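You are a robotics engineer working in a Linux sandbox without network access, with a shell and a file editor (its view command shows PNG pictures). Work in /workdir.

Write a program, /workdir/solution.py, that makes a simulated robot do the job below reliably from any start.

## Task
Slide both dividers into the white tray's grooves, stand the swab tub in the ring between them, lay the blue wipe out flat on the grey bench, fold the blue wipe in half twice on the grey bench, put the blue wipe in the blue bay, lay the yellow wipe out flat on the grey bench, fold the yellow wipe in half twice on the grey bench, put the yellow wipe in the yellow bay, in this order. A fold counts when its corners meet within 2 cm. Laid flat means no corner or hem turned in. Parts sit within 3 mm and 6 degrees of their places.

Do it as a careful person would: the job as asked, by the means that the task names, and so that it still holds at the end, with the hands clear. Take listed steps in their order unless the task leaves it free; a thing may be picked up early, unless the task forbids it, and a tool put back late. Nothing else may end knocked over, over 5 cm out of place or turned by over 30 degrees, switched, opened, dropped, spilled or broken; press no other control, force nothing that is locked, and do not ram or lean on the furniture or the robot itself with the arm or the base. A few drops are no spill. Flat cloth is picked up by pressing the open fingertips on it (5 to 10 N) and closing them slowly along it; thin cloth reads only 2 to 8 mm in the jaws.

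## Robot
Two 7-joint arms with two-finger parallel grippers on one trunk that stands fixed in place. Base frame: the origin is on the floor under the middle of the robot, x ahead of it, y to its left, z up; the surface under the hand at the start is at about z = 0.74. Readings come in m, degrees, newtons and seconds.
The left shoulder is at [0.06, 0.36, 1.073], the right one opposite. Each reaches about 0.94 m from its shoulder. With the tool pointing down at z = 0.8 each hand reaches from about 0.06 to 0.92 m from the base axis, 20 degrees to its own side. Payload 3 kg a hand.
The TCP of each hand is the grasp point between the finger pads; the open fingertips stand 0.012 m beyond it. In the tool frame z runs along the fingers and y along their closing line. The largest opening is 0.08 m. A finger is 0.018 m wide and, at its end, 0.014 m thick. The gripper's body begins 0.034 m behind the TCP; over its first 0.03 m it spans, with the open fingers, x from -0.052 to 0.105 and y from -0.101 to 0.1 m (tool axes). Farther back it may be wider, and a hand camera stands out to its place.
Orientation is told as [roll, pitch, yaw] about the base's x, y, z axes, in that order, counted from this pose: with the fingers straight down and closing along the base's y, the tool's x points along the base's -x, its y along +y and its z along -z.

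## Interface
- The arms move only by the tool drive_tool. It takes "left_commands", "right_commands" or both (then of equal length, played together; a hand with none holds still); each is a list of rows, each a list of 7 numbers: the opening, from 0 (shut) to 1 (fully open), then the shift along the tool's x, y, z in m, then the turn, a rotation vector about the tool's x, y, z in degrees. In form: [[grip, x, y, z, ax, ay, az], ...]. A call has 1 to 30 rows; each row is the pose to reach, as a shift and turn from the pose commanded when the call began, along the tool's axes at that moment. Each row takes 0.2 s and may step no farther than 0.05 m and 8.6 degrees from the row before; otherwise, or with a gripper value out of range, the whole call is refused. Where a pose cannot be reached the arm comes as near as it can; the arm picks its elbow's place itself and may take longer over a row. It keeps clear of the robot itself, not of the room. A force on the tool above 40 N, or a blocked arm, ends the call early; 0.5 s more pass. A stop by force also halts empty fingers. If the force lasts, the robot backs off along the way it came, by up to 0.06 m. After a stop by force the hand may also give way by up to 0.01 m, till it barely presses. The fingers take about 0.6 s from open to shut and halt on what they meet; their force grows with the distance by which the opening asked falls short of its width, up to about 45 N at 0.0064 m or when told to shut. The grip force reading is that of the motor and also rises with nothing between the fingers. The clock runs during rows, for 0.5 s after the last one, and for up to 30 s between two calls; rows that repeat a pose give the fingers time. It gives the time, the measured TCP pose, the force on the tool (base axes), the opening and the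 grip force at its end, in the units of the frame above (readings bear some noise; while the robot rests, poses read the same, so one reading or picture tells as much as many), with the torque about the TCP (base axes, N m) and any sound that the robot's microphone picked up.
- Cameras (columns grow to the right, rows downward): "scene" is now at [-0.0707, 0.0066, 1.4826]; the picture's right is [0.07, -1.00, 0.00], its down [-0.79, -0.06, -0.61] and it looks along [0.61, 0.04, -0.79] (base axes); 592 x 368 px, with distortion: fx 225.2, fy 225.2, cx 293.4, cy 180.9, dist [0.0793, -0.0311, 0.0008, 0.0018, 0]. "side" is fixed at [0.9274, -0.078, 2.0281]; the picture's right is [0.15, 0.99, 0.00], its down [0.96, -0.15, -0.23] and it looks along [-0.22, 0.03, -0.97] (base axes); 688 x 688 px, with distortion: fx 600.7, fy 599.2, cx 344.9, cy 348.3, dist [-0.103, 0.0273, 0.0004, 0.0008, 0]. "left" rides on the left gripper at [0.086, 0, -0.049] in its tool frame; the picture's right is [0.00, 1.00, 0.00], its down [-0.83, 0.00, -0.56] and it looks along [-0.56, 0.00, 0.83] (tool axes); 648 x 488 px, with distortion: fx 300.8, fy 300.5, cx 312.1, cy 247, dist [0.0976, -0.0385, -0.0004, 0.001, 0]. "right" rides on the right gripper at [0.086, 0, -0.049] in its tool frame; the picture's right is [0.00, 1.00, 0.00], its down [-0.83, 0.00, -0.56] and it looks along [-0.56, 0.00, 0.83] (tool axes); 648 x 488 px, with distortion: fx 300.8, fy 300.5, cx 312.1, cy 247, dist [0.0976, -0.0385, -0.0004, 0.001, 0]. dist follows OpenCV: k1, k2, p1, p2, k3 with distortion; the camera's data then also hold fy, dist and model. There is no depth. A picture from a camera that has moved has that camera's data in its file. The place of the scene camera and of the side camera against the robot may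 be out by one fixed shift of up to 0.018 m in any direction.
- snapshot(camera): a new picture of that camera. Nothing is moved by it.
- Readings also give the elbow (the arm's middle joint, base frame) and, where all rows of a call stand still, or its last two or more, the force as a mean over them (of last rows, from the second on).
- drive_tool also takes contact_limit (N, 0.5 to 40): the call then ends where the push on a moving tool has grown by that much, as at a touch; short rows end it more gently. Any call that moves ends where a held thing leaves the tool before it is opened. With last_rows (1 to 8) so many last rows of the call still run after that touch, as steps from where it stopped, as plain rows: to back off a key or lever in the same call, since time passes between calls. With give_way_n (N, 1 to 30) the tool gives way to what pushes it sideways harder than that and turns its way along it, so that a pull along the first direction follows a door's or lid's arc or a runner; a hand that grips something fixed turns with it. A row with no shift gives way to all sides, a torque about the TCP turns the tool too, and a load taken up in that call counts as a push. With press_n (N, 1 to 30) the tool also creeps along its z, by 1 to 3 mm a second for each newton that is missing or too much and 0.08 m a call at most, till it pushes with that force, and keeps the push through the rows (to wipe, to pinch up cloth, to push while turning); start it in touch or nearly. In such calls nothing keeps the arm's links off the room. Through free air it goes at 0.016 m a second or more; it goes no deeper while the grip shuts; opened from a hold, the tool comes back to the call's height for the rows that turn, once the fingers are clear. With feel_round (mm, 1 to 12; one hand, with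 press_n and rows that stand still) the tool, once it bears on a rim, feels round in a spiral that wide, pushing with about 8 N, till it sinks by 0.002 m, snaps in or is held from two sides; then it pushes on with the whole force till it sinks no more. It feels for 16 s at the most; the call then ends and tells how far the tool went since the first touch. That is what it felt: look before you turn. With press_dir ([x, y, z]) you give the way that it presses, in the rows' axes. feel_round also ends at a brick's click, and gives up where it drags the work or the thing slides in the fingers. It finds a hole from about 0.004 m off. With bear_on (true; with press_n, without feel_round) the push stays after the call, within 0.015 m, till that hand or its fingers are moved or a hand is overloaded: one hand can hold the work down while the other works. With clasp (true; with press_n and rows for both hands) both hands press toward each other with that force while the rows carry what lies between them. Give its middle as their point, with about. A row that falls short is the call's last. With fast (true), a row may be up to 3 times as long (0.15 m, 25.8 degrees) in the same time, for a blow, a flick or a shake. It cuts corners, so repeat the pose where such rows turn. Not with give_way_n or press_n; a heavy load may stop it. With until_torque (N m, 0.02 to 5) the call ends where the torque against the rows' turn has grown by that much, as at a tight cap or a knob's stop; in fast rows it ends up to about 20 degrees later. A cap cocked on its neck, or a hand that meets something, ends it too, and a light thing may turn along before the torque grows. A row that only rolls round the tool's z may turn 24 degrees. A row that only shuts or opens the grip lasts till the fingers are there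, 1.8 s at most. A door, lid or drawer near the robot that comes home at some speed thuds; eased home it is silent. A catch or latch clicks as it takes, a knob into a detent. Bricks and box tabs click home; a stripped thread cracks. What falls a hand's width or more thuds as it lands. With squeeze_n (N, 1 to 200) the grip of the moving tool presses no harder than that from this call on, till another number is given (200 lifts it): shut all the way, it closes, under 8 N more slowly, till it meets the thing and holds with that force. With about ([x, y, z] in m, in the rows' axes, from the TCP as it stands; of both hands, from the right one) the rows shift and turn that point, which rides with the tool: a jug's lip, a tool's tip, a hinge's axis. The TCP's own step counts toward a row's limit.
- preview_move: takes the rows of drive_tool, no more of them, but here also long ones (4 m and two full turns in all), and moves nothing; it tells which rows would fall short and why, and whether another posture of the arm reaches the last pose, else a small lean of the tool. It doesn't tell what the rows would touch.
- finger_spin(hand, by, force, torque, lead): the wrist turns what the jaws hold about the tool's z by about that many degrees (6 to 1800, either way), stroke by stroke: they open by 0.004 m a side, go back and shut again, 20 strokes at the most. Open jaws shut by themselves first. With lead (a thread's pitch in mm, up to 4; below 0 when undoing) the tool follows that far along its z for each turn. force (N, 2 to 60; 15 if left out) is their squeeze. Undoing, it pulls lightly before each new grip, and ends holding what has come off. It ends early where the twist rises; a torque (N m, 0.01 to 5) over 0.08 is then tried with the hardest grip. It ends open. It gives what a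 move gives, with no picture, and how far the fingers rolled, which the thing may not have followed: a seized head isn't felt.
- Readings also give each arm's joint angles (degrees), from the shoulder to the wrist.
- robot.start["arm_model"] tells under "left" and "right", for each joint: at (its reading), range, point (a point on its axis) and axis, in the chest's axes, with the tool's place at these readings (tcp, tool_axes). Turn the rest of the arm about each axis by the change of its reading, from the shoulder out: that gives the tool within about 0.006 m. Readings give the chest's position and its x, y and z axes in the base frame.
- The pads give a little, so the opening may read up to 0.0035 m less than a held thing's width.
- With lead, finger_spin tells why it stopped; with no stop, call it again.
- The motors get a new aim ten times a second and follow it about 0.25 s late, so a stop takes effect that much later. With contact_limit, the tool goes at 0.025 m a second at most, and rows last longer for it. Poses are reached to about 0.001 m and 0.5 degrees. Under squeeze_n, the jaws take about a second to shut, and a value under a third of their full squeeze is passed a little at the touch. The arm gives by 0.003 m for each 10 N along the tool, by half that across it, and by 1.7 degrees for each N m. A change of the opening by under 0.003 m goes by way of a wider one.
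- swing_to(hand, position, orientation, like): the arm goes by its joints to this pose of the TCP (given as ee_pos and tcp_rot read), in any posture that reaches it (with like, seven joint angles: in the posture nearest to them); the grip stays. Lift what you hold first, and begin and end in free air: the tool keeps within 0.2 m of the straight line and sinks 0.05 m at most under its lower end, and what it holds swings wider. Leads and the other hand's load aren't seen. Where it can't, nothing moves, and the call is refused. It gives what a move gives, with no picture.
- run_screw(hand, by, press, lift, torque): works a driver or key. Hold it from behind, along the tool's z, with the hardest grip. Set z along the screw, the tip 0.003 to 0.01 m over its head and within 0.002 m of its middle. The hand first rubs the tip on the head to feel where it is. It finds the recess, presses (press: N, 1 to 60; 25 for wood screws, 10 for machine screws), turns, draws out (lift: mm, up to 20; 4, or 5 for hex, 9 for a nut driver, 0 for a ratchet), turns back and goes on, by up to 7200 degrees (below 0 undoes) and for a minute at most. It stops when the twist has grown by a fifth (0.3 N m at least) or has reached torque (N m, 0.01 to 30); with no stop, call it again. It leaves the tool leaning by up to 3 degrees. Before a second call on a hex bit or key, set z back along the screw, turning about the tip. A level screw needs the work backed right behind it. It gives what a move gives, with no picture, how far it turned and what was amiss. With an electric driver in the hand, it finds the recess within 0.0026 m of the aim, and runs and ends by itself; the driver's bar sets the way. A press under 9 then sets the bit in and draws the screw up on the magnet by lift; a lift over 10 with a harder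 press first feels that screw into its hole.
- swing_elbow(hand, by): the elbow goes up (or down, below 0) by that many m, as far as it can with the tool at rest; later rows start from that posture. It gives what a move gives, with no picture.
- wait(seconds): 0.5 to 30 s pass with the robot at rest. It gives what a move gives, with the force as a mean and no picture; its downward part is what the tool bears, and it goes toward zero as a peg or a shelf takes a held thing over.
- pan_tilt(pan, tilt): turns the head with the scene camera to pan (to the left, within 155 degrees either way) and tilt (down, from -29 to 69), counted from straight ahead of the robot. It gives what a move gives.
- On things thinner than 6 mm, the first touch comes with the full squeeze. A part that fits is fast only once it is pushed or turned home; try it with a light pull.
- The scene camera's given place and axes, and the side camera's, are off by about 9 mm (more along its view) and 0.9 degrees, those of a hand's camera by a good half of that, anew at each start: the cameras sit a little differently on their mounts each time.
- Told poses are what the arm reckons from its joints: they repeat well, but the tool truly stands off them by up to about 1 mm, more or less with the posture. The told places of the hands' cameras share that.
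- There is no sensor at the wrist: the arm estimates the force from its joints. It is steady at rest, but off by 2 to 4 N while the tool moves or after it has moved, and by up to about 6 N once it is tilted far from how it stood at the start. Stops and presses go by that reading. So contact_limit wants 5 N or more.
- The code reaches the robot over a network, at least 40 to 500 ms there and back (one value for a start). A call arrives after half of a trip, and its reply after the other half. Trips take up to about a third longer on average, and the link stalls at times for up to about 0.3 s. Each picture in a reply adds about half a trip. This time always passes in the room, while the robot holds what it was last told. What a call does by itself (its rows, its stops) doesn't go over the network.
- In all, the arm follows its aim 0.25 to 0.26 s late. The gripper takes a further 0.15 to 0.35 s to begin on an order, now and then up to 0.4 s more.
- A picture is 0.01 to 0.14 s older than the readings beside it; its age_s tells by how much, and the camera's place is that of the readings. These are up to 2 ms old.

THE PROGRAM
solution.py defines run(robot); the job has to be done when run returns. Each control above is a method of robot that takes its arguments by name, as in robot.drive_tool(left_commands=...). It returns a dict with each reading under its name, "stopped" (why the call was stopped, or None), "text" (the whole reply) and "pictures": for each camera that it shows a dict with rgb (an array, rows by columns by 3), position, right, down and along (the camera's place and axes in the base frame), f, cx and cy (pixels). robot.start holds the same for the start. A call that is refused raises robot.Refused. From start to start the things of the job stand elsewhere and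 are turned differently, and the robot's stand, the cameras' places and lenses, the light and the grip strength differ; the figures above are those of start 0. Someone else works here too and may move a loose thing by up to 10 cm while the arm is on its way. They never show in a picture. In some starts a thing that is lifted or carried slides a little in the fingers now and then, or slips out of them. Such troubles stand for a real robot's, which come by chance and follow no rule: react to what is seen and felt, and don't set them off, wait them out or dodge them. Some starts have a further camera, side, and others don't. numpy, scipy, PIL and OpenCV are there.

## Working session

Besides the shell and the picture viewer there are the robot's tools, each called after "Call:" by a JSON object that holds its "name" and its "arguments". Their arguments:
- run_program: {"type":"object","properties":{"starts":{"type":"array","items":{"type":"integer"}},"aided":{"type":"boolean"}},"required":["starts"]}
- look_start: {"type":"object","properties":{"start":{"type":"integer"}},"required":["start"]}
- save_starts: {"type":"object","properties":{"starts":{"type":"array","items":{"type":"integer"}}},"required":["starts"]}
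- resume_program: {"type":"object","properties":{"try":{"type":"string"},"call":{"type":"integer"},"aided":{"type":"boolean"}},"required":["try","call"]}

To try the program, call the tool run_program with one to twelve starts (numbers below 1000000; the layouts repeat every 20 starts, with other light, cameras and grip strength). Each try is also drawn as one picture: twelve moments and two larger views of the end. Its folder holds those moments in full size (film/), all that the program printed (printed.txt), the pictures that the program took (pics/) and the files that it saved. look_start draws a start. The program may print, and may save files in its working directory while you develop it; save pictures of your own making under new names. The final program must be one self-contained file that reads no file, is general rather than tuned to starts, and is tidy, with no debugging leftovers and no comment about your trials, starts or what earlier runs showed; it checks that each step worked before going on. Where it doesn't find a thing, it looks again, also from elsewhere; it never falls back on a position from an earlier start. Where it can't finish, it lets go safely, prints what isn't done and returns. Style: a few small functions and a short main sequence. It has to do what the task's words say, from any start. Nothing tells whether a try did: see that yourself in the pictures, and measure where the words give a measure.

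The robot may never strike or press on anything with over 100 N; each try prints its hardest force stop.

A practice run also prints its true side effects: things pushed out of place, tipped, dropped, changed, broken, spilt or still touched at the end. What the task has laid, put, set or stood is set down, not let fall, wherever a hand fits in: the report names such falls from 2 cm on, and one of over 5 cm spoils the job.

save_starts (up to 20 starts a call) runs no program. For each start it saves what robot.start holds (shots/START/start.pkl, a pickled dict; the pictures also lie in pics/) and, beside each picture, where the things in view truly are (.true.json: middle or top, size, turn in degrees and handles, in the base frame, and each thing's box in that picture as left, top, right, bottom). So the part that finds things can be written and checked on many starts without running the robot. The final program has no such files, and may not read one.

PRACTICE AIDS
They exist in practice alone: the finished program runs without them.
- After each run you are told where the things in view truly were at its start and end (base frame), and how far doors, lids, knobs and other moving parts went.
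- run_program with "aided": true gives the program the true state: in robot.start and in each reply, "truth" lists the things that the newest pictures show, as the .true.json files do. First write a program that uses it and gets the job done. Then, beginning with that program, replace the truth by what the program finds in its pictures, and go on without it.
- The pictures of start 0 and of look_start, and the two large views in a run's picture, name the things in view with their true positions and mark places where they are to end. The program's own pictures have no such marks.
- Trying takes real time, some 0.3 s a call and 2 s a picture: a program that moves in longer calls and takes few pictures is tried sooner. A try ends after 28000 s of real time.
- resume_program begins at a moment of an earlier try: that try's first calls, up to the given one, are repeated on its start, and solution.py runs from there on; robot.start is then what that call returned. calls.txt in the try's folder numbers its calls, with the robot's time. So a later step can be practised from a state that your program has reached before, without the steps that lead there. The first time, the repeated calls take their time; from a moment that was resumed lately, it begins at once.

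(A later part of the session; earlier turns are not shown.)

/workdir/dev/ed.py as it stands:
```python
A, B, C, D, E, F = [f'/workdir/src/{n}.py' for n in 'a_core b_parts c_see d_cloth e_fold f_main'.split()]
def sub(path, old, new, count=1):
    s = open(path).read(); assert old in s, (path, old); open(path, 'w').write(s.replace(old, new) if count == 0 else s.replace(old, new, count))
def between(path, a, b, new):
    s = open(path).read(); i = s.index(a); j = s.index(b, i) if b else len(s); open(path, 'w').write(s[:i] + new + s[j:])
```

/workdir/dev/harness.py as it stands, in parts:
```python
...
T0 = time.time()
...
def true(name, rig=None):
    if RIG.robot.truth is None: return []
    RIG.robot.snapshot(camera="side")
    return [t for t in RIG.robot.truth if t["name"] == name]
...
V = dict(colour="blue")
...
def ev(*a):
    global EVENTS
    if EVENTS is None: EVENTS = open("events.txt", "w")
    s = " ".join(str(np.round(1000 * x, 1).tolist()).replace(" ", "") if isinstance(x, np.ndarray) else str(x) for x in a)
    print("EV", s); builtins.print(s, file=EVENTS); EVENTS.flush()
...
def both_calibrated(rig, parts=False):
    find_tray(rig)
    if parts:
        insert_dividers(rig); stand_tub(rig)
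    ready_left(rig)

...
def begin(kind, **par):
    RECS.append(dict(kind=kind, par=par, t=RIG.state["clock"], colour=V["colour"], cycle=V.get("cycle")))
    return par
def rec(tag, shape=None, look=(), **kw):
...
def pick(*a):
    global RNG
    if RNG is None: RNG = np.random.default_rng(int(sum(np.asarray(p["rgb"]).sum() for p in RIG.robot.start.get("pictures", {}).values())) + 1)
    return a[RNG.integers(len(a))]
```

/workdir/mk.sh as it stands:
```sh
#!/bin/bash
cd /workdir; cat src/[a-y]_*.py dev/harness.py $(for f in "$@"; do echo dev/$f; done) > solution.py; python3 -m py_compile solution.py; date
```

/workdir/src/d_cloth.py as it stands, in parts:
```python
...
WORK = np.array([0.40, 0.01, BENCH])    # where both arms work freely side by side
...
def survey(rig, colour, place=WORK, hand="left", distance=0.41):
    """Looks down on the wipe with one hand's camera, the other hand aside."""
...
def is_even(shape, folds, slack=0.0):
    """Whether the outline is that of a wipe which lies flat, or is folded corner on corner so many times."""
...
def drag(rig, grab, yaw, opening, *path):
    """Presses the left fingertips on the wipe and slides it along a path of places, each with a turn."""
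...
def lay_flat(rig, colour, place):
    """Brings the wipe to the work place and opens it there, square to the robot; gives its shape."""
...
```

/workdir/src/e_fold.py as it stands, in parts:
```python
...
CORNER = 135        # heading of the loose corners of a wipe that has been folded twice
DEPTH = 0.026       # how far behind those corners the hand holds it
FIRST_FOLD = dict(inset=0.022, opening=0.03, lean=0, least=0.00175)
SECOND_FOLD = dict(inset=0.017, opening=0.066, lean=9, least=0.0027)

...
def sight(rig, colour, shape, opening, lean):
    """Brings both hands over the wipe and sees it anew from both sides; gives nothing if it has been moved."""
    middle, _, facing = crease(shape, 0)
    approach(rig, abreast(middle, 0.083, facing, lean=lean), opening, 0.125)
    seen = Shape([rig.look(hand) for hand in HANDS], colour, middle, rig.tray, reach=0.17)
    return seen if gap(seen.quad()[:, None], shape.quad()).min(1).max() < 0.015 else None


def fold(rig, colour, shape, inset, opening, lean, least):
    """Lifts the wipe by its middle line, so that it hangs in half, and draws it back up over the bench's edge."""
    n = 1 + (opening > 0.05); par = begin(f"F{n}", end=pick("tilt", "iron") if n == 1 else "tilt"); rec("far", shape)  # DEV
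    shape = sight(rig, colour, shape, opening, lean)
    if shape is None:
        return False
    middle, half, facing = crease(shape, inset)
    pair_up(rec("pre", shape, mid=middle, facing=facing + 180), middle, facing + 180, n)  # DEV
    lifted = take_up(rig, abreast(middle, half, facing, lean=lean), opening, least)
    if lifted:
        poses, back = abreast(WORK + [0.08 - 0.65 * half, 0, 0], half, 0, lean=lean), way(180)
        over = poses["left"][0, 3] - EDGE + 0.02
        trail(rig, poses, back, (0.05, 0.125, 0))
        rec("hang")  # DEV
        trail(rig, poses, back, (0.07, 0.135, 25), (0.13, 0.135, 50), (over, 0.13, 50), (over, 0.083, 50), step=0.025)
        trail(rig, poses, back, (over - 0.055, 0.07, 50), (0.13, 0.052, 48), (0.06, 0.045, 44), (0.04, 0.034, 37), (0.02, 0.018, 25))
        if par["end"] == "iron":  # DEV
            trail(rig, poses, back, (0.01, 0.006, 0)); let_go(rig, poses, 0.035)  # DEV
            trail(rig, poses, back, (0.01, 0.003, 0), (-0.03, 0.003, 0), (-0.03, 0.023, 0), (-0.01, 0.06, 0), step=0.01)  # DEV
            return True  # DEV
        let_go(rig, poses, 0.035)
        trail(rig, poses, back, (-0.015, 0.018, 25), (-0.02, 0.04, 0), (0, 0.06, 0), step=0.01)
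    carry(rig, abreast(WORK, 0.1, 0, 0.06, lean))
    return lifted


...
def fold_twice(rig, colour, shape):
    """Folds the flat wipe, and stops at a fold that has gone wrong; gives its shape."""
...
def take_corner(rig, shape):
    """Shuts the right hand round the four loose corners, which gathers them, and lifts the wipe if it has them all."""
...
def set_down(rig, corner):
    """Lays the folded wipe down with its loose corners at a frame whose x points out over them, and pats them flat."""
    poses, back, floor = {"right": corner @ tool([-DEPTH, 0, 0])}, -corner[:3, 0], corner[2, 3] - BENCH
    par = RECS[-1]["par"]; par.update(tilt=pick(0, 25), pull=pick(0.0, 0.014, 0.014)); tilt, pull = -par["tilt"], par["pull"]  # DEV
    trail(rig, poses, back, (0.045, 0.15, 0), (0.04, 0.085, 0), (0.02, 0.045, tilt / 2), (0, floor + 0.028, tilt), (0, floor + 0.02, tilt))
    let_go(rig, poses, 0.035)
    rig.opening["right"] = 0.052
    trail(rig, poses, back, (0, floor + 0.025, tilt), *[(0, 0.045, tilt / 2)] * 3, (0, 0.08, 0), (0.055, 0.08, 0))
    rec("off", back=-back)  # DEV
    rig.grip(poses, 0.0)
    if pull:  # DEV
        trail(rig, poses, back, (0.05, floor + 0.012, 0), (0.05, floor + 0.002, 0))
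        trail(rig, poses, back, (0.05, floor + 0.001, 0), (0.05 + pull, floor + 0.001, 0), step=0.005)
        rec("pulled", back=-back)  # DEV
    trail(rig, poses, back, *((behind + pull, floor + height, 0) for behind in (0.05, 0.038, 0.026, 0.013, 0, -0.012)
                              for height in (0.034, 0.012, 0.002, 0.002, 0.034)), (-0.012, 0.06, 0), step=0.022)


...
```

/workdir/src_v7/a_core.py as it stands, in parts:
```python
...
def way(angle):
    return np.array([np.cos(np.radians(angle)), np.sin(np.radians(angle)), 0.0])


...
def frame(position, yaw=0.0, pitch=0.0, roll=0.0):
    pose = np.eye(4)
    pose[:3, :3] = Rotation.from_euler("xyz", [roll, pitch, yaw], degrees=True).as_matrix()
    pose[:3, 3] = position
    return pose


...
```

```bash
cd /workdir/dev; cat > /tmp/e.py <<'EOF'
from ed import *
sub(E,'''    shape = sight(rig, colour, shape, opening, lean)
    if shape is None:
        return False
''','''    if n == 2: par["op"] = opening = pick(0.037, 0.043, 0.06); inset = 0.004; par["end"] = pick("tilt", "iron")  # DEV
    shape = sight(rig, colour, shape, opening, lean)
    if shape is None:
        return False
''')
sub(E,'end=pick("tilt", "iron") if n == 1 else "tilt"','end="iron"')
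sub(E,'least=0.0027','least=0.00175')
sub(E,'pull=pick(0.0, 0.014, 0.014)','pull=0')
EOF
PYTHONPATH=. python3 /tmp/e.py; cat > x_p3.py <<'E'

def experiment(rig):
    V["limit"] = 1250
    both_calibrated(rig)
    for V["cycle"], colour in enumerate(("blue", "yellow")):
        V["colour"] = colour; ev("CYCLE")
        shape = fold_twice(rig, colour, lay_flat(rig, colour, np.array(true(colour + " wipe")[0]["centre"])))
        if is_even(shape, 2, 0.35) and time.time() - T0 < 1150:
            begin("hop")
            if take_corner(rig, shape):
                set_down(rig, frame(WORK + [0, 0.035, 0], CORNER))
            rec("post", survey(rig, colour, WORK + [0.05, -0.02, 0], "right", 0.28), back=way(CORNER))
        if colour == "blue":
            shape = survey(rig, colour)
            drag(rig, shape.middle, -20, 0.05, ((0.42, 0.25), 0), ((0.5, 0.48), 0))
E
cd ..; ./mk.sh x_p3.py
```

```text
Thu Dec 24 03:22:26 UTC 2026
```

Call:
{"name": "run_program", "arguments": {"starts": [175,176,177,178,181,182,183,184,186,188,192,193], "aided": true}}

```text
start 175: the program ran to its end; ended at 574 s after 268 calls; force stops 4, the hardest at 46 N; side effects: none; picture: runs/052_start175/film.png
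truly, at the start (base frame, m): red divider middle [0.836, -0.243, 0.774], turned -87.0 degrees; red divider middle [0.88, -0.24, 0.774], turned -87.0 degrees; swab tub middle [0.742, -0.016, 0.785], turned -27.0 degrees; blue wipe middle [0.704, 0.385, 0.758], its own corners [[0.626, 0.411, 0.741], [0.629, 0.341, 0.741], [0.719, 0.281, 0.748], [0.771, 0.466, 0.745]], 34% lying open; grey bench top [0.62, 0.052, 0.74], turned -90.0 degrees; blue bay top [0.64, -0.187, 0.744], turned 180.0 degrees; yellow wipe middle [0.727, 0.099, 0.754], its own corners [[0.78, 0.037, 0.744], [0.81, 0.172, 0.762], [0.651, 0.188, 0.741], [0.68, -0.018, 0.749]], 47% lying open; yellow bay top [0.64, -0.409, 0.744], turned 180.0 degrees; white tray middle [0.64, -0.298, 0.762], turned 180.0 degrees
truly, at the end (base frame, m): red divider middle [0.836, -0.243, 0.774], turned -87.0 degrees; red divider middle [0.88, -0.24, 0.774], turned -87.0 degrees; swab tub middle [0.748, -0.029, 0.785], turned -39.0 degrees; blue wipe middle [0.5, 0.482, 0.744], its own corners [[0.435, 0.538, 0.748], [0.442, 0.545, 0.741], [0.443, 0.534, 0.752], [0.437, 0.533, 0.748]], 27% lying open; grey bench top [0.62, 0.052, 0.74], turned -90.0 degrees; blue bay top [0.64, -0.187, 0.744], turned 180.0 degrees; yellow wipe middle [0.447, -0.014, 0.745], its own corners [[0.389, 0.04, 0.752], [0.383, 0.036, 0.749], [0.38, 0.04, 0.745], [0.389, 0.044, 0.741]], 27% lying open; yellow bay top [0.64, -0.409, 0.744], turned 180.0 degrees; white tray middle [0.64, -0.298, 0.762], turned 180.0 degrees
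real 1028 elbows [0.468, -0.3631]

start 176: the program ran to its end; ended at 420 s after 222 calls; force stops 0; side effects: none; picture: runs/052_start176/film.png
truly, at the start (base frame, m): red divider middle [0.796, -0.301, 0.774], turned -90.0 degrees; red divider middle [0.84, -0.301, 0.774], turned -90.0 degrees; swab tub middle [0.855, -0.048, 0.785], turned -7.0 degrees; blue wipe middle [0.686, 0.396, 0.759], its own corners [[0.643, 0.464, 0.741], [0.614, 0.391, 0.741], [0.625, 0.317, 0.741], [0.797, 0.415, 0.744]], 33% lying open; grey bench top [0.62, 0.052, 0.74], turned -90.0 degrees; blue bay top [0.64, -0.187, 0.744], turned 180.0 degrees; yellow wipe middle [0.732, 0.106, 0.754], its own corners [[0.76, 0.086, 0.741], [0.786, 0.18, 0.743], [0.654, 0.189, 0.741], [0.687, -0.017, 0.743]], 40% lying open; yellow bay top [0.64, -0.409, 0.744], turned 180.0 degrees; white tray middle [0.64, -0.298, 0.762], turned 180.0 degrees; black slotted rest middle [0.818, -0.301, 0.75], turned -90.0 degrees
truly, at the end (base frame, m): red divider middle [0.796, -0.301, 0.774], turned -90.0 degrees; red divider middle [0.84, -0.301, 0.774], turned -90.0 degrees; swab tub middle [0.855, -0.048, 0.785], turned -7.0 degrees; blue wipe middle [0.499, 0.474, 0.745], its own corners [[0.41, 0.475, 0.741], [0.416, 0.483, 0.741], [0.449, 0.544, 0.741], [0.449, 0.545, 0.743]], 30% lying open; grey bench top [0.62, 0.052, 0.74], turned -90.0 degrees; blue bay top [0.64, -0.187, 0.744], turned 180.0 degrees; yellow wipe middle [0.457, -0.011, 0.744], its own corners [[0.404, 0.051, 0.75], [0.4, 0.05, 0.746], [0.399, 0.05, 0.744], [0.403, 0.052, 0.741]], 26% lying open; yellow bay top [0.64, -0.409, 0.744], turned 180.0 degrees; white tray middle [0.64,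 -0.298, 0.762], turned 180.0 degrees
real 801 elbows [0.477, -0.3591]

start 177: the program ran to its end; ended at 479 s after 228 calls; force stops 0; side effects: none; picture: runs/052_start177/film.png
truly, at the start (base frame, m): red divider middle [0.856, -0.325, 0.774], turned -53.0 degrees; red divider middle [0.891, -0.299, 0.774], turned -53.0 degrees; swab tub middle [0.793, -0.125, 0.785], turned 86.0 degrees; blue wipe middle [0.652, 0.39, 0.758], its own corners [[0.584, 0.457, 0.741], [0.569, 0.367, 0.741], [0.661, 0.302, 0.743], [0.733, 0.456, 0.745]], 33% lying open; grey bench top [0.62, 0.052, 0.74], turned -90.0 degrees; blue bay top [0.64, -0.187, 0.744], turned 180.0 degrees; yellow wipe middle [0.72, 0.12, 0.757], its own corners [[0.754, 0.069, 0.743], [0.795, 0.185, 0.758], [0.707, 0.203, 0.741], [0.666, 0.018, 0.744]], 37% lying open; yellow bay top [0.64, -0.409, 0.744], turned 180.0 degrees; white tray middle [0.64, -0.298, 0.762], turned 180.0 degrees; black slotted rest middle [0.873, -0.312, 0.75], turned -53.0 degrees
truly, at the end (base frame, m): red divider middle [0.856, -0.325, 0.774], turned -53.0 degrees; red divider middle [0.891, -0.299, 0.774], turned -53.0 degrees; swab tub middle [0.793, -0.125, 0.785], turned 86.0 degrees; blue wipe middle [0.502, 0.474, 0.745], its own corners [[0.418, 0.495, 0.741], [0.416, 0.48, 0.743], [0.449, 0.543, 0.741], [0.448, 0.536, 0.741]], 30% lying open; grey bench top [0.62, 0.052, 0.74], turned -90.0 degrees; blue bay top [0.64, -0.187, 0.744], turned 180.0 degrees; yellow wipe middle [0.453, -0.012, 0.744], its own corners [[0.399, 0.049, 0.749], [0.387, 0.039, 0.747], [0.385, 0.039, 0.744], [0.396, 0.048, 0.741]], 28% lying open; yellow bay top [0.64, -0.409, 0.744], turned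 180.0 degrees; white tray middle [0.64, -0.298, 0.762], turned 180.0 degrees
real 893 elbows [0.473, -0.3701]

start 178: the program ran to its end; ended at 480 s after 242 calls; force stops 0; side effects: none; picture: runs/052_start178/film.png
truly, at the start (base frame, m): red divider middle [0.795, -0.219, 0.774], turned -106.0 degrees; red divider middle [0.838, -0.232, 0.774], turned -106.0 degrees; swab tub middle [0.768, -0.033, 0.785], turned 166.0 degrees; blue wipe middle [0.593, 0.392, 0.759], its own corners [[0.52, 0.401, 0.741], [0.545, 0.333, 0.741], [0.597, 0.306, 0.741], [0.656, 0.477, 0.746]], 32% lying open; grey bench top [0.62, 0.052, 0.74], turned -90.0 degrees; blue bay top [0.64, -0.187, 0.744], turned 180.0 degrees; yellow wipe middle [0.724, 0.104, 0.756], its own corners [[0.761, 0.054, 0.742], [0.811, 0.145, 0.77], [0.66, 0.213, 0.741], [0.656, 0.001, 0.744]], 41% lying open; yellow bay top [0.64, -0.409, 0.744], turned 180.0 degrees; white tray middle [0.64, -0.298, 0.762], turned 180.0 degrees; black slotted rest middle [0.816, -0.225, 0.75], turned -106.0 degrees
truly, at the end (base frame, m): red divider middle [0.795, -0.219, 0.774], turned -106.0 degrees; red divider middle [0.838, -0.232, 0.774], turned -106.0 degrees; swab tub middle [0.768, -0.033, 0.785], turned 166.0 degrees; blue wipe middle [0.496, 0.479, 0.746], its own corners [[0.451, 0.548, 0.745], [0.463, 0.547, 0.744], [0.468, 0.56, 0.744], [0.505, 0.565, 0.741]], 30% lying open; grey bench top [0.62, 0.052, 0.74], turned -90.0 degrees; blue bay top [0.64, -0.187, 0.744], turned 180.0 degrees; yellow wipe middle [0.458, -0.01, 0.744], its own corners [[0.404, 0.052, 0.752], [0.403, 0.051, 0.747], [0.401, 0.05, 0.746], [0.404, 0.053, 0.741]], 26% lying open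; yellow bay top [0.64, -0.409, 0.744], turned 180.0 degrees; white tray middle [0.64, -0.298, 0.762], turned 180.0 degrees
real 926 elbows [0.4686, -0.3712]

start 181: the program ran to its end; ended at 514 s after 239 calls; force stops 0; side effects: none; picture: runs/052_start181/film.png
truly, at the start (base frame, m): red divider middle [0.843, -0.231, 0.774], turned -113.0 degrees; red divider middle [0.883, -0.248, 0.774], turned -113.0 degrees; swab tub middle [0.779, -0.055, 0.785], turned -73.0 degrees; blue wipe middle [0.677, 0.401, 0.758], its own corners [[0.597, 0.415, 0.741], [0.633, 0.354, 0.741], [0.696, 0.306, 0.741], [0.733, 0.494, 0.746]], 33% lying open; grey bench top [0.62, 0.052, 0.74], turned -90.0 degrees; blue bay top [0.64, -0.187, 0.744], turned 180.0 degrees; yellow wipe middle [0.753, 0.086, 0.755], its own corners [[0.783, 0.037, 0.743], [0.818, 0.166, 0.741], [0.717, 0.175, 0.741], [0.715, -0.03, 0.746]], 39% lying open; yellow bay top [0.64, -0.409, 0.744], turned 180.0 degrees; white tray middle [0.64, -0.298, 0.762], turned 180.0 degrees; black slotted rest middle [0.863, -0.239, 0.75], turned -113.0 degrees
truly, at the end (base frame, m): red divider middle [0.843, -0.231, 0.774], turned -113.0 degrees; red divider middle [0.883, -0.248, 0.774], turned -113.0 degrees; swab tub middle [0.779, -0.055, 0.785], turned -73.0 degrees; blue wipe middle [0.503, 0.48, 0.748], its own corners [[0.414, 0.479, 0.741], [0.458, 0.493, 0.75], [0.457, 0.552, 0.748], [0.442, 0.541, 0.75]], 28% lying open; grey bench top [0.62, 0.052, 0.74], turned -90.0 degrees; blue bay top [0.64, -0.187, 0.744], turned 180.0 degrees; yellow wipe middle [0.462, 0.0, 0.745], its own corners [[0.41, 0.064, 0.75], [0.411, 0.063, 0.745], [0.403, 0.061, 0.746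], [0.409, 0.065, 0.741]], 26% lying open; yellow bay top [0.64, -0.409, 0.744], turned 180.0 degrees; white tray middle [0.64, -0.298, 0.762], turned 180.0 degrees
real 900 elbows [0.4777, -0.3609]

start 182: the program ran to its end; ended at 450 s after 237 calls; force stops 0; side effects: none; picture: runs/052_start182/film.png
truly, at the start (base frame, m): red divider middle [0.787, -0.265, 0.774], turned -75.0 degrees; red divider middle [0.83, -0.254, 0.774], turned -75.0 degrees; swab tub middle [0.857, -0.039, 0.785], turned -138.0 degrees; blue wipe middle [0.616, 0.391, 0.757], its own corners [[0.575, 0.424, 0.741], [0.547, 0.365, 0.759], [0.615, 0.264, 0.741], [0.724, 0.431, 0.746]], 37% lying open; grey bench top [0.62, 0.052, 0.74], turned -90.0 degrees; blue bay top [0.64, -0.187, 0.744], turned 180.0 degrees; yellow wipe middle [0.771, 0.077, 0.754], its own corners [[0.806, 0.043, 0.742], [0.837, 0.151, 0.751], [0.709, 0.172, 0.741], [0.714, -0.045, 0.744]], 46% lying open; yellow bay top [0.64, -0.409, 0.744], turned 180.0 degrees; white tray middle [0.64, -0.298, 0.762], turned 180.0 degrees; black slotted rest middle [0.809, -0.259, 0.75], turned -75.0 degrees
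truly, at the end (base frame, m): red divider middle [0.787, -0.265, 0.774], turned -75.0 degrees; red divider middle [0.83, -0.254, 0.774], turned -75.0 degrees; swab tub middle [0.857, -0.039, 0.785], turned -138.0 degrees; blue wipe middle [0.497, 0.481, 0.745], its own corners [[0.443, 0.544, 0.744], [0.442, 0.541, 0.749], [0.423, 0.526, 0.745], [0.45, 0.544, 0.748]], 26% lying open; grey bench top [0.62, 0.052, 0.74], turned -90.0 degrees; blue bay top [0.64, -0.187, 0.744], turned 180.0 degrees; yellow wipe middle [0.363, -0.003, 0.745], its own corners [[0.317, 0.073, 0.746], [0.275, -0.004, 0.744], [0.273, 0.004, 0.741], [0.32, 0.072, 0.741]], 32% lying open; yellow bay top [0.64, -0.409, 0.744], turned 180.0 degrees; white tray middle [0.64, -0.298, 0.762], turned 180.0 degrees
real 787 elbows [0.4771, -0.3711]

start 183: the program ran to its end; ended at 469 s after 239 calls; force stops 0; side effects: none; picture: runs/052_start183/film.png
truly, at the start (base frame, m): red divider middle [0.795, -0.312, 0.774], turned -96.0 degrees; red divider middle [0.838, -0.316, 0.774], turned -96.0 degrees; swab tub middle [0.788, -0.166, 0.785], turned 70.0 degrees; blue wipe middle [0.693, 0.393, 0.76], its own corners [[0.632, 0.452, 0.741], [0.615, 0.366, 0.741], [0.679, 0.309, 0.741], [0.775, 0.453, 0.745]], 32% lying open; grey bench top [0.62, 0.052, 0.74], turned -90.0 degrees; blue bay top [0.64, -0.187, 0.744], turned 180.0 degrees; yellow wipe middle [0.723, 0.1, 0.756], its own corners [[0.755, 0.063, 0.741], [0.803, 0.145, 0.779], [0.685, 0.211, 0.741], [0.63, 0.009, 0.743]], 42% lying open; yellow bay top [0.64, -0.409, 0.744], turned 180.0 degrees; white tray middle [0.64, -0.298, 0.762], turned 180.0 degrees; black slotted rest middle [0.816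, -0.314, 0.75], turned -96.0 degrees
truly, at the end (base frame, m): red divider middle [0.795, -0.312, 0.774], turned -96.0 degrees; red divider middle [0.838, -0.316, 0.774], turned -96.0 degrees; swab tub middle [0.788, -0.166, 0.785], turned 70.0 degrees; blue wipe middle [0.499, 0.475, 0.745], its own corners [[0.416, 0.502, 0.741], [0.454, 0.546, 0.741], [0.452, 0.546, 0.742], [0.418, 0.494, 0.743]], 30% lying open; grey bench top [0.62, 0.052, 0.74], turned -90.0 degrees; blue bay top [0.64, -0.187, 0.744], turned 180.0 degrees; yellow wipe middle [0.455, -0.009, 0.746], its own corners [[0.397, 0.055, 0.741], [0.369, 0.005, 0.745], [0.375, 0.019, 0.742], [0.414, 0.066, 0.741]], 30% lying open; yellow bay top [0.64, -0.409, 0.744], turned 180.0 degrees; white tray middle [0.64, -0.298, 0.762], turned 180.0 degrees
real 880 elbows [0.4701, -0.3622]

start 184: the program ran to its end; ended at 370 s after 189 calls; force stops 1, the hardest at 40 N; side effects: none; picture: runs/052_start184/film.png
truly, at the start (base frame, m): red divider middle [0.839, -0.273, 0.774], turned -86.0 degrees; red divider middle [0.883, -0.27, 0.774], turned -86.0 degrees; swab tub middle [0.773, -0.015, 0.785], turned -66.0 degrees; blue wipe middle [0.641, 0.398, 0.76], its own corners [[0.567, 0.417, 0.742], [0.586, 0.33, 0.741], [0.659, 0.294, 0.741], [0.713, 0.483, 0.745]], 36% lying open; grey bench top [0.62, 0.052, 0.74], turned -90.0 degrees; blue bay top [0.64, -0.187, 0.744], turned 180.0 degrees; yellow wipe middle [0.701, 0.117, 0.753], its own corners [[0.721, 0.088, 0.747], [0.755, 0.193, 0.742], [0.653, 0.213, 0.741], [0.648, -0.001, 0.743]], 42% lying open; yellow bay top [0.64, -0.409, 0.744], turned 180.0 degrees; white tray middle [0.64, -0.298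, 0.762], turned 180.0 degrees; black slotted rest middle [0.861, -0.272, 0.75], turned -86.0 degrees
truly, at the end (base frame, m): red divider middle [0.839, -0.273, 0.774], turned -86.0 degrees; red divider middle [0.883, -0.27, 0.774], turned -86.0 degrees; swab tub middle [0.773, -0.015, 0.785], turned -66.0 degrees; blue wipe middle [0.498, 0.478, 0.742], its own corners [[0.616, 0.604, 0.742], [0.372, 0.596, 0.742], [0.383, 0.351, 0.741], [0.619, 0.362, 0.744]], 98% lying open; grey bench top [0.62, 0.052, 0.74], turned -90.0 degrees; blue bay top [0.64, -0.187, 0.744], turned 180.0 degrees; yellow wipe middle [0.458, -0.008, 0.746], its own corners [[0.403, 0.052, 0.751], [0.397, 0.048, 0.745], [0.396, 0.047, 0.741], [0.415, 0.054, 0.741]], 24% lying open; yellow bay top [0.64, -0.409, 0.744], turned 180.0 degrees; white tray middle [0.64, -0.298, 0.762], turned 180.0 degrees
real 606 elbows [0.4649, -0.3632]

start 186: the program ran to its end; ended at 446 s after 233 calls; force stops 0; side effects: none; picture: runs/052_start186/film.png
truly, at the start (base frame, m): red divider middle [0.793, -0.316, 0.774], turned -111.0 degrees; red divider middle [0.834, -0.332, 0.774], turned -111.0 degrees; swab tub middle [0.868, -0.104, 0.785], turned -23.0 degrees; blue wipe middle [0.686, 0.41, 0.756], its own corners [[0.635, 0.464, 0.741], [0.609, 0.399, 0.741], [0.679, 0.289, 0.742], [0.781, 0.454, 0.745]], 35% lying open; grey bench top [0.62, 0.052, 0.74], turned -90.0 degrees; blue bay top [0.64, -0.187, 0.744], turned 180.0 degrees; yellow wipe middle [0.79, 0.094, 0.756], its own corners [[0.83, 0.068, 0.741], [0.836, 0.187, 0.741], [0.764, 0.176, 0.745], [0.741, -0.019, 0.745]], 37% lying open; yellow bay top [0.64, -0.409, 0.744], turned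 180.0 degrees; white tray middle [0.64, -0.298, 0.762], turned 180.0 degrees; black slotted rest middle [0.813, -0.324, 0.75], turned -111.0 degrees
truly, at the end (base frame, m): red divider middle [0.793, -0.316, 0.774], turned -111.0 degrees; red divider middle [0.834, -0.332, 0.774], turned -111.0 degrees; swab tub middle [0.868, -0.104, 0.785], turned -23.0 degrees; blue wipe middle [0.495, 0.483, 0.744], its own corners [[0.433, 0.541, 0.748], [0.439, 0.544, 0.741], [0.437, 0.536, 0.755], [0.435, 0.54, 0.749]], 27% lying open; grey bench top [0.62, 0.052, 0.74], turned -90.0 degrees; blue bay top [0.64, -0.187, 0.744], turned 180.0 degrees; yellow wipe middle [0.453, -0.007, 0.744], its own corners [[0.4, 0.057, 0.745], [0.389, 0.048, 0.745], [0.394, 0.049, 0.743], [0.394, 0.049, 0.741]], 27% lying open; yellow bay top [0.64, -0.409, 0.744], turned 180.0 degrees; white tray middle [0.64, -0.298, 0.762], turned 180.0 degrees
real 847 elbows [0.4691, -0.3599]

start 188: the program ran to its end; ended at 335 s after 166 calls; force stops 2, the hardest at 40 N; side effects: none; picture: runs/052_start188/film.png
truly, at the start (base frame, m): red divider middle [0.791, -0.253, 0.774], turned -87.0 degrees; red divider middle [0.835, -0.251, 0.774], turned -87.0 degrees; swab tub middle [0.765, 0.014, 0.785], turned -134.0 degrees; blue wipe middle [0.636, 0.381, 0.758], its own corners [[0.57, 0.433, 0.741], [0.545, 0.347, 0.741], [0.638, 0.279, 0.741], [0.719, 0.454, 0.745]], 35% lying open; grey bench top [0.62, 0.052, 0.74], turned -90.0 degrees; blue bay top [0.64, -0.187, 0.744], turned 180.0 degrees; yellow wipe middle [0.729, 0.118, 0.755], its own corners [[0.767, 0.065, 0.741], [0.823, 0.164, 0.753], [0.689, 0.229, 0.741], [0.659, 0.021, 0.742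]], 41% lying open; yellow bay top [0.64, -0.409, 0.744], turned 180.0 degrees; white tray middle [0.64, -0.298, 0.762], turned 180.0 degrees; black slotted rest middle [0.813, -0.252, 0.75], turned -87.0 degrees
truly, at the end (base frame, m): red divider middle [0.791, -0.253, 0.774], turned -87.0 degrees; red divider middle [0.835, -0.251, 0.774], turned -87.0 degrees; swab tub middle [0.765, 0.014, 0.785], turned -134.0 degrees; blue wipe middle [0.496, 0.481, 0.741], its own corners [[0.617, 0.606, 0.741], [0.372, 0.598, 0.742], [0.376, 0.356, 0.743], [0.618, 0.363, 0.745]], 99% lying open; grey bench top [0.62, 0.052, 0.74], turned -90.0 degrees; blue bay top [0.64, -0.187, 0.744], turned 180.0 degrees; yellow wipe middle [0.456, -0.006, 0.744], its own corners [[0.399, 0.051, 0.753], [0.392, 0.045, 0.752], [0.393, 0.05, 0.742], [0.401, 0.054, 0.741]], 26% lying open; yellow bay top [0.64, -0.409, 0.744], turned 180.0 degrees; white tray middle [0.64, -0.298, 0.762], turned 180.0 degrees
real 553 elbows [0.4432, -0.3611]

start 192: the program ran to its end; ended at 416 s after 229 calls; force stops 0; side effects: none; picture: runs/052_start192/film.png
truly, at the start (base frame, m): red divider middle [0.8, -0.335, 0.774], turned -89.0 degrees; red divider middle [0.844, -0.335, 0.774], turned -89.0 degrees; swab tub middle [0.89, -0.102, 0.785], turned 155.0 degrees; blue wipe middle [0.629, 0.415, 0.758], its own corners [[0.563, 0.418, 0.741], [0.585, 0.337, 0.741], [0.665, 0.319, 0.741], [0.689, 0.509, 0.746]], 36% lying open; grey bench top [0.62, 0.052, 0.74], turned -90.0 degrees; blue bay top [0.64, -0.187, 0.744], turned 180.0 degrees; yellow wipe middle [0.722, 0.075, 0.755], its own corners [[0.782, 0.024, 0.744], [0.783, 0.16, 0.756],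 [0.674, 0.155, 0.741], [0.692, -0.044, 0.745]], 39% lying open; yellow bay top [0.64, -0.409, 0.744], turned 180.0 degrees; white tray middle [0.64, -0.298, 0.762], turned 180.0 degrees; black slotted rest middle [0.822, -0.335, 0.75], turned -89.0 degrees
truly, at the end (base frame, m): red divider middle [0.8, -0.335, 0.774], turned -89.0 degrees; red divider middle [0.844, -0.335, 0.774], turned -89.0 degrees; swab tub middle [0.89, -0.102, 0.785], turned 155.0 degrees; blue wipe middle [0.497, 0.478, 0.745], its own corners [[0.445, 0.543, 0.745], [0.416, 0.505, 0.744], [0.417, 0.506, 0.741], [0.444, 0.544, 0.741]], 29% lying open; grey bench top [0.62, 0.052, 0.74], turned -90.0 degrees; blue bay top [0.64, -0.187, 0.744], turned 180.0 degrees; yellow wipe middle [0.456, -0.016, 0.743], its own corners [[0.397, 0.04, 0.749], [0.392, 0.036, 0.743], [0.391, 0.04, 0.741], [0.396, 0.041, 0.741]], 27% lying open; yellow bay top [0.64, -0.409, 0.744], turned 180.0 degrees; white tray middle [0.64, -0.298, 0.762], turned 180.0 degrees
real 783 elbows [0.4791, -0.3631]

start 193: the program ran to its end; ended at 367 s after 169 calls; force stops 0; side effects: none; picture: runs/052_start193/film.png
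truly, at the start (base frame, m): red divider middle [0.806, -0.373, 0.774], turned -117.0 degrees; red divider middle [0.845, -0.394, 0.774], turned -117.0 degrees; swab tub middle [0.716, -0.089, 0.785], turned -150.0 degrees; blue wipe middle [0.717, 0.312, 0.758], its own corners [[0.645, 0.371, 0.744], [0.645, 0.277, 0.741], [0.7, 0.226, 0.743], [0.807, 0.375, 0.746]], 34% lying open; grey bench top [0.62, 0.002, 0.74], turned -90.0 degrees; blue bay top [0.64, -0.237, 0.744], turned 180.0 degrees; yellow wipe middle [0.721, 0.026, 0.756], its own corners [[0.733, -0.03, 0.741], [0.812, 0.035, 0.773], [0.68, 0.143, 0.741], [0.634, -0.059, 0.742]], 40% lying open; yellow bay top [0.64, -0.459, 0.744], turned 180.0 degrees; white tray middle [0.64, -0.348, 0.762], turned 180.0 degrees
truly, at the end (base frame, m): red divider middle [0.806, -0.373, 0.774], turned -117.0 degrees; red divider middle [0.845, -0.394, 0.774], turned -117.0 degrees; swab tub middle [0.716, -0.089, 0.785], turned -150.0 degrees; blue wipe middle [0.502, 0.482, 0.743], its own corners [[0.371, 0.524, 0.741], [0.617, 0.547, 0.741], [0.621, 0.548, 0.743], [0.377, 0.523, 0.746]], 50% lying open; grey bench top [0.62, 0.002, 0.74], turned -90.0 degrees; blue bay top [0.64, -0.237, 0.744], turned 180.0 degrees; yellow wipe middle [0.377, 0.019, 0.743], its own corners [[0.302, -0.101, 0.743], [0.303, -0.086, 0.741], [0.353, 0.155, 0.741], [0.33, 0.145, 0.742]], 51% lying open; yellow bay top [0.64, -0.459, 0.744], turned 180.0 degrees; white tray middle [0.64, -0.348, 0.762], turned 180.0 degrees; black slotted rest middle [0.825, -0.383, 0.75], turned -117.0 degrees
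real 552 elbows [0.443, -0.377]
```

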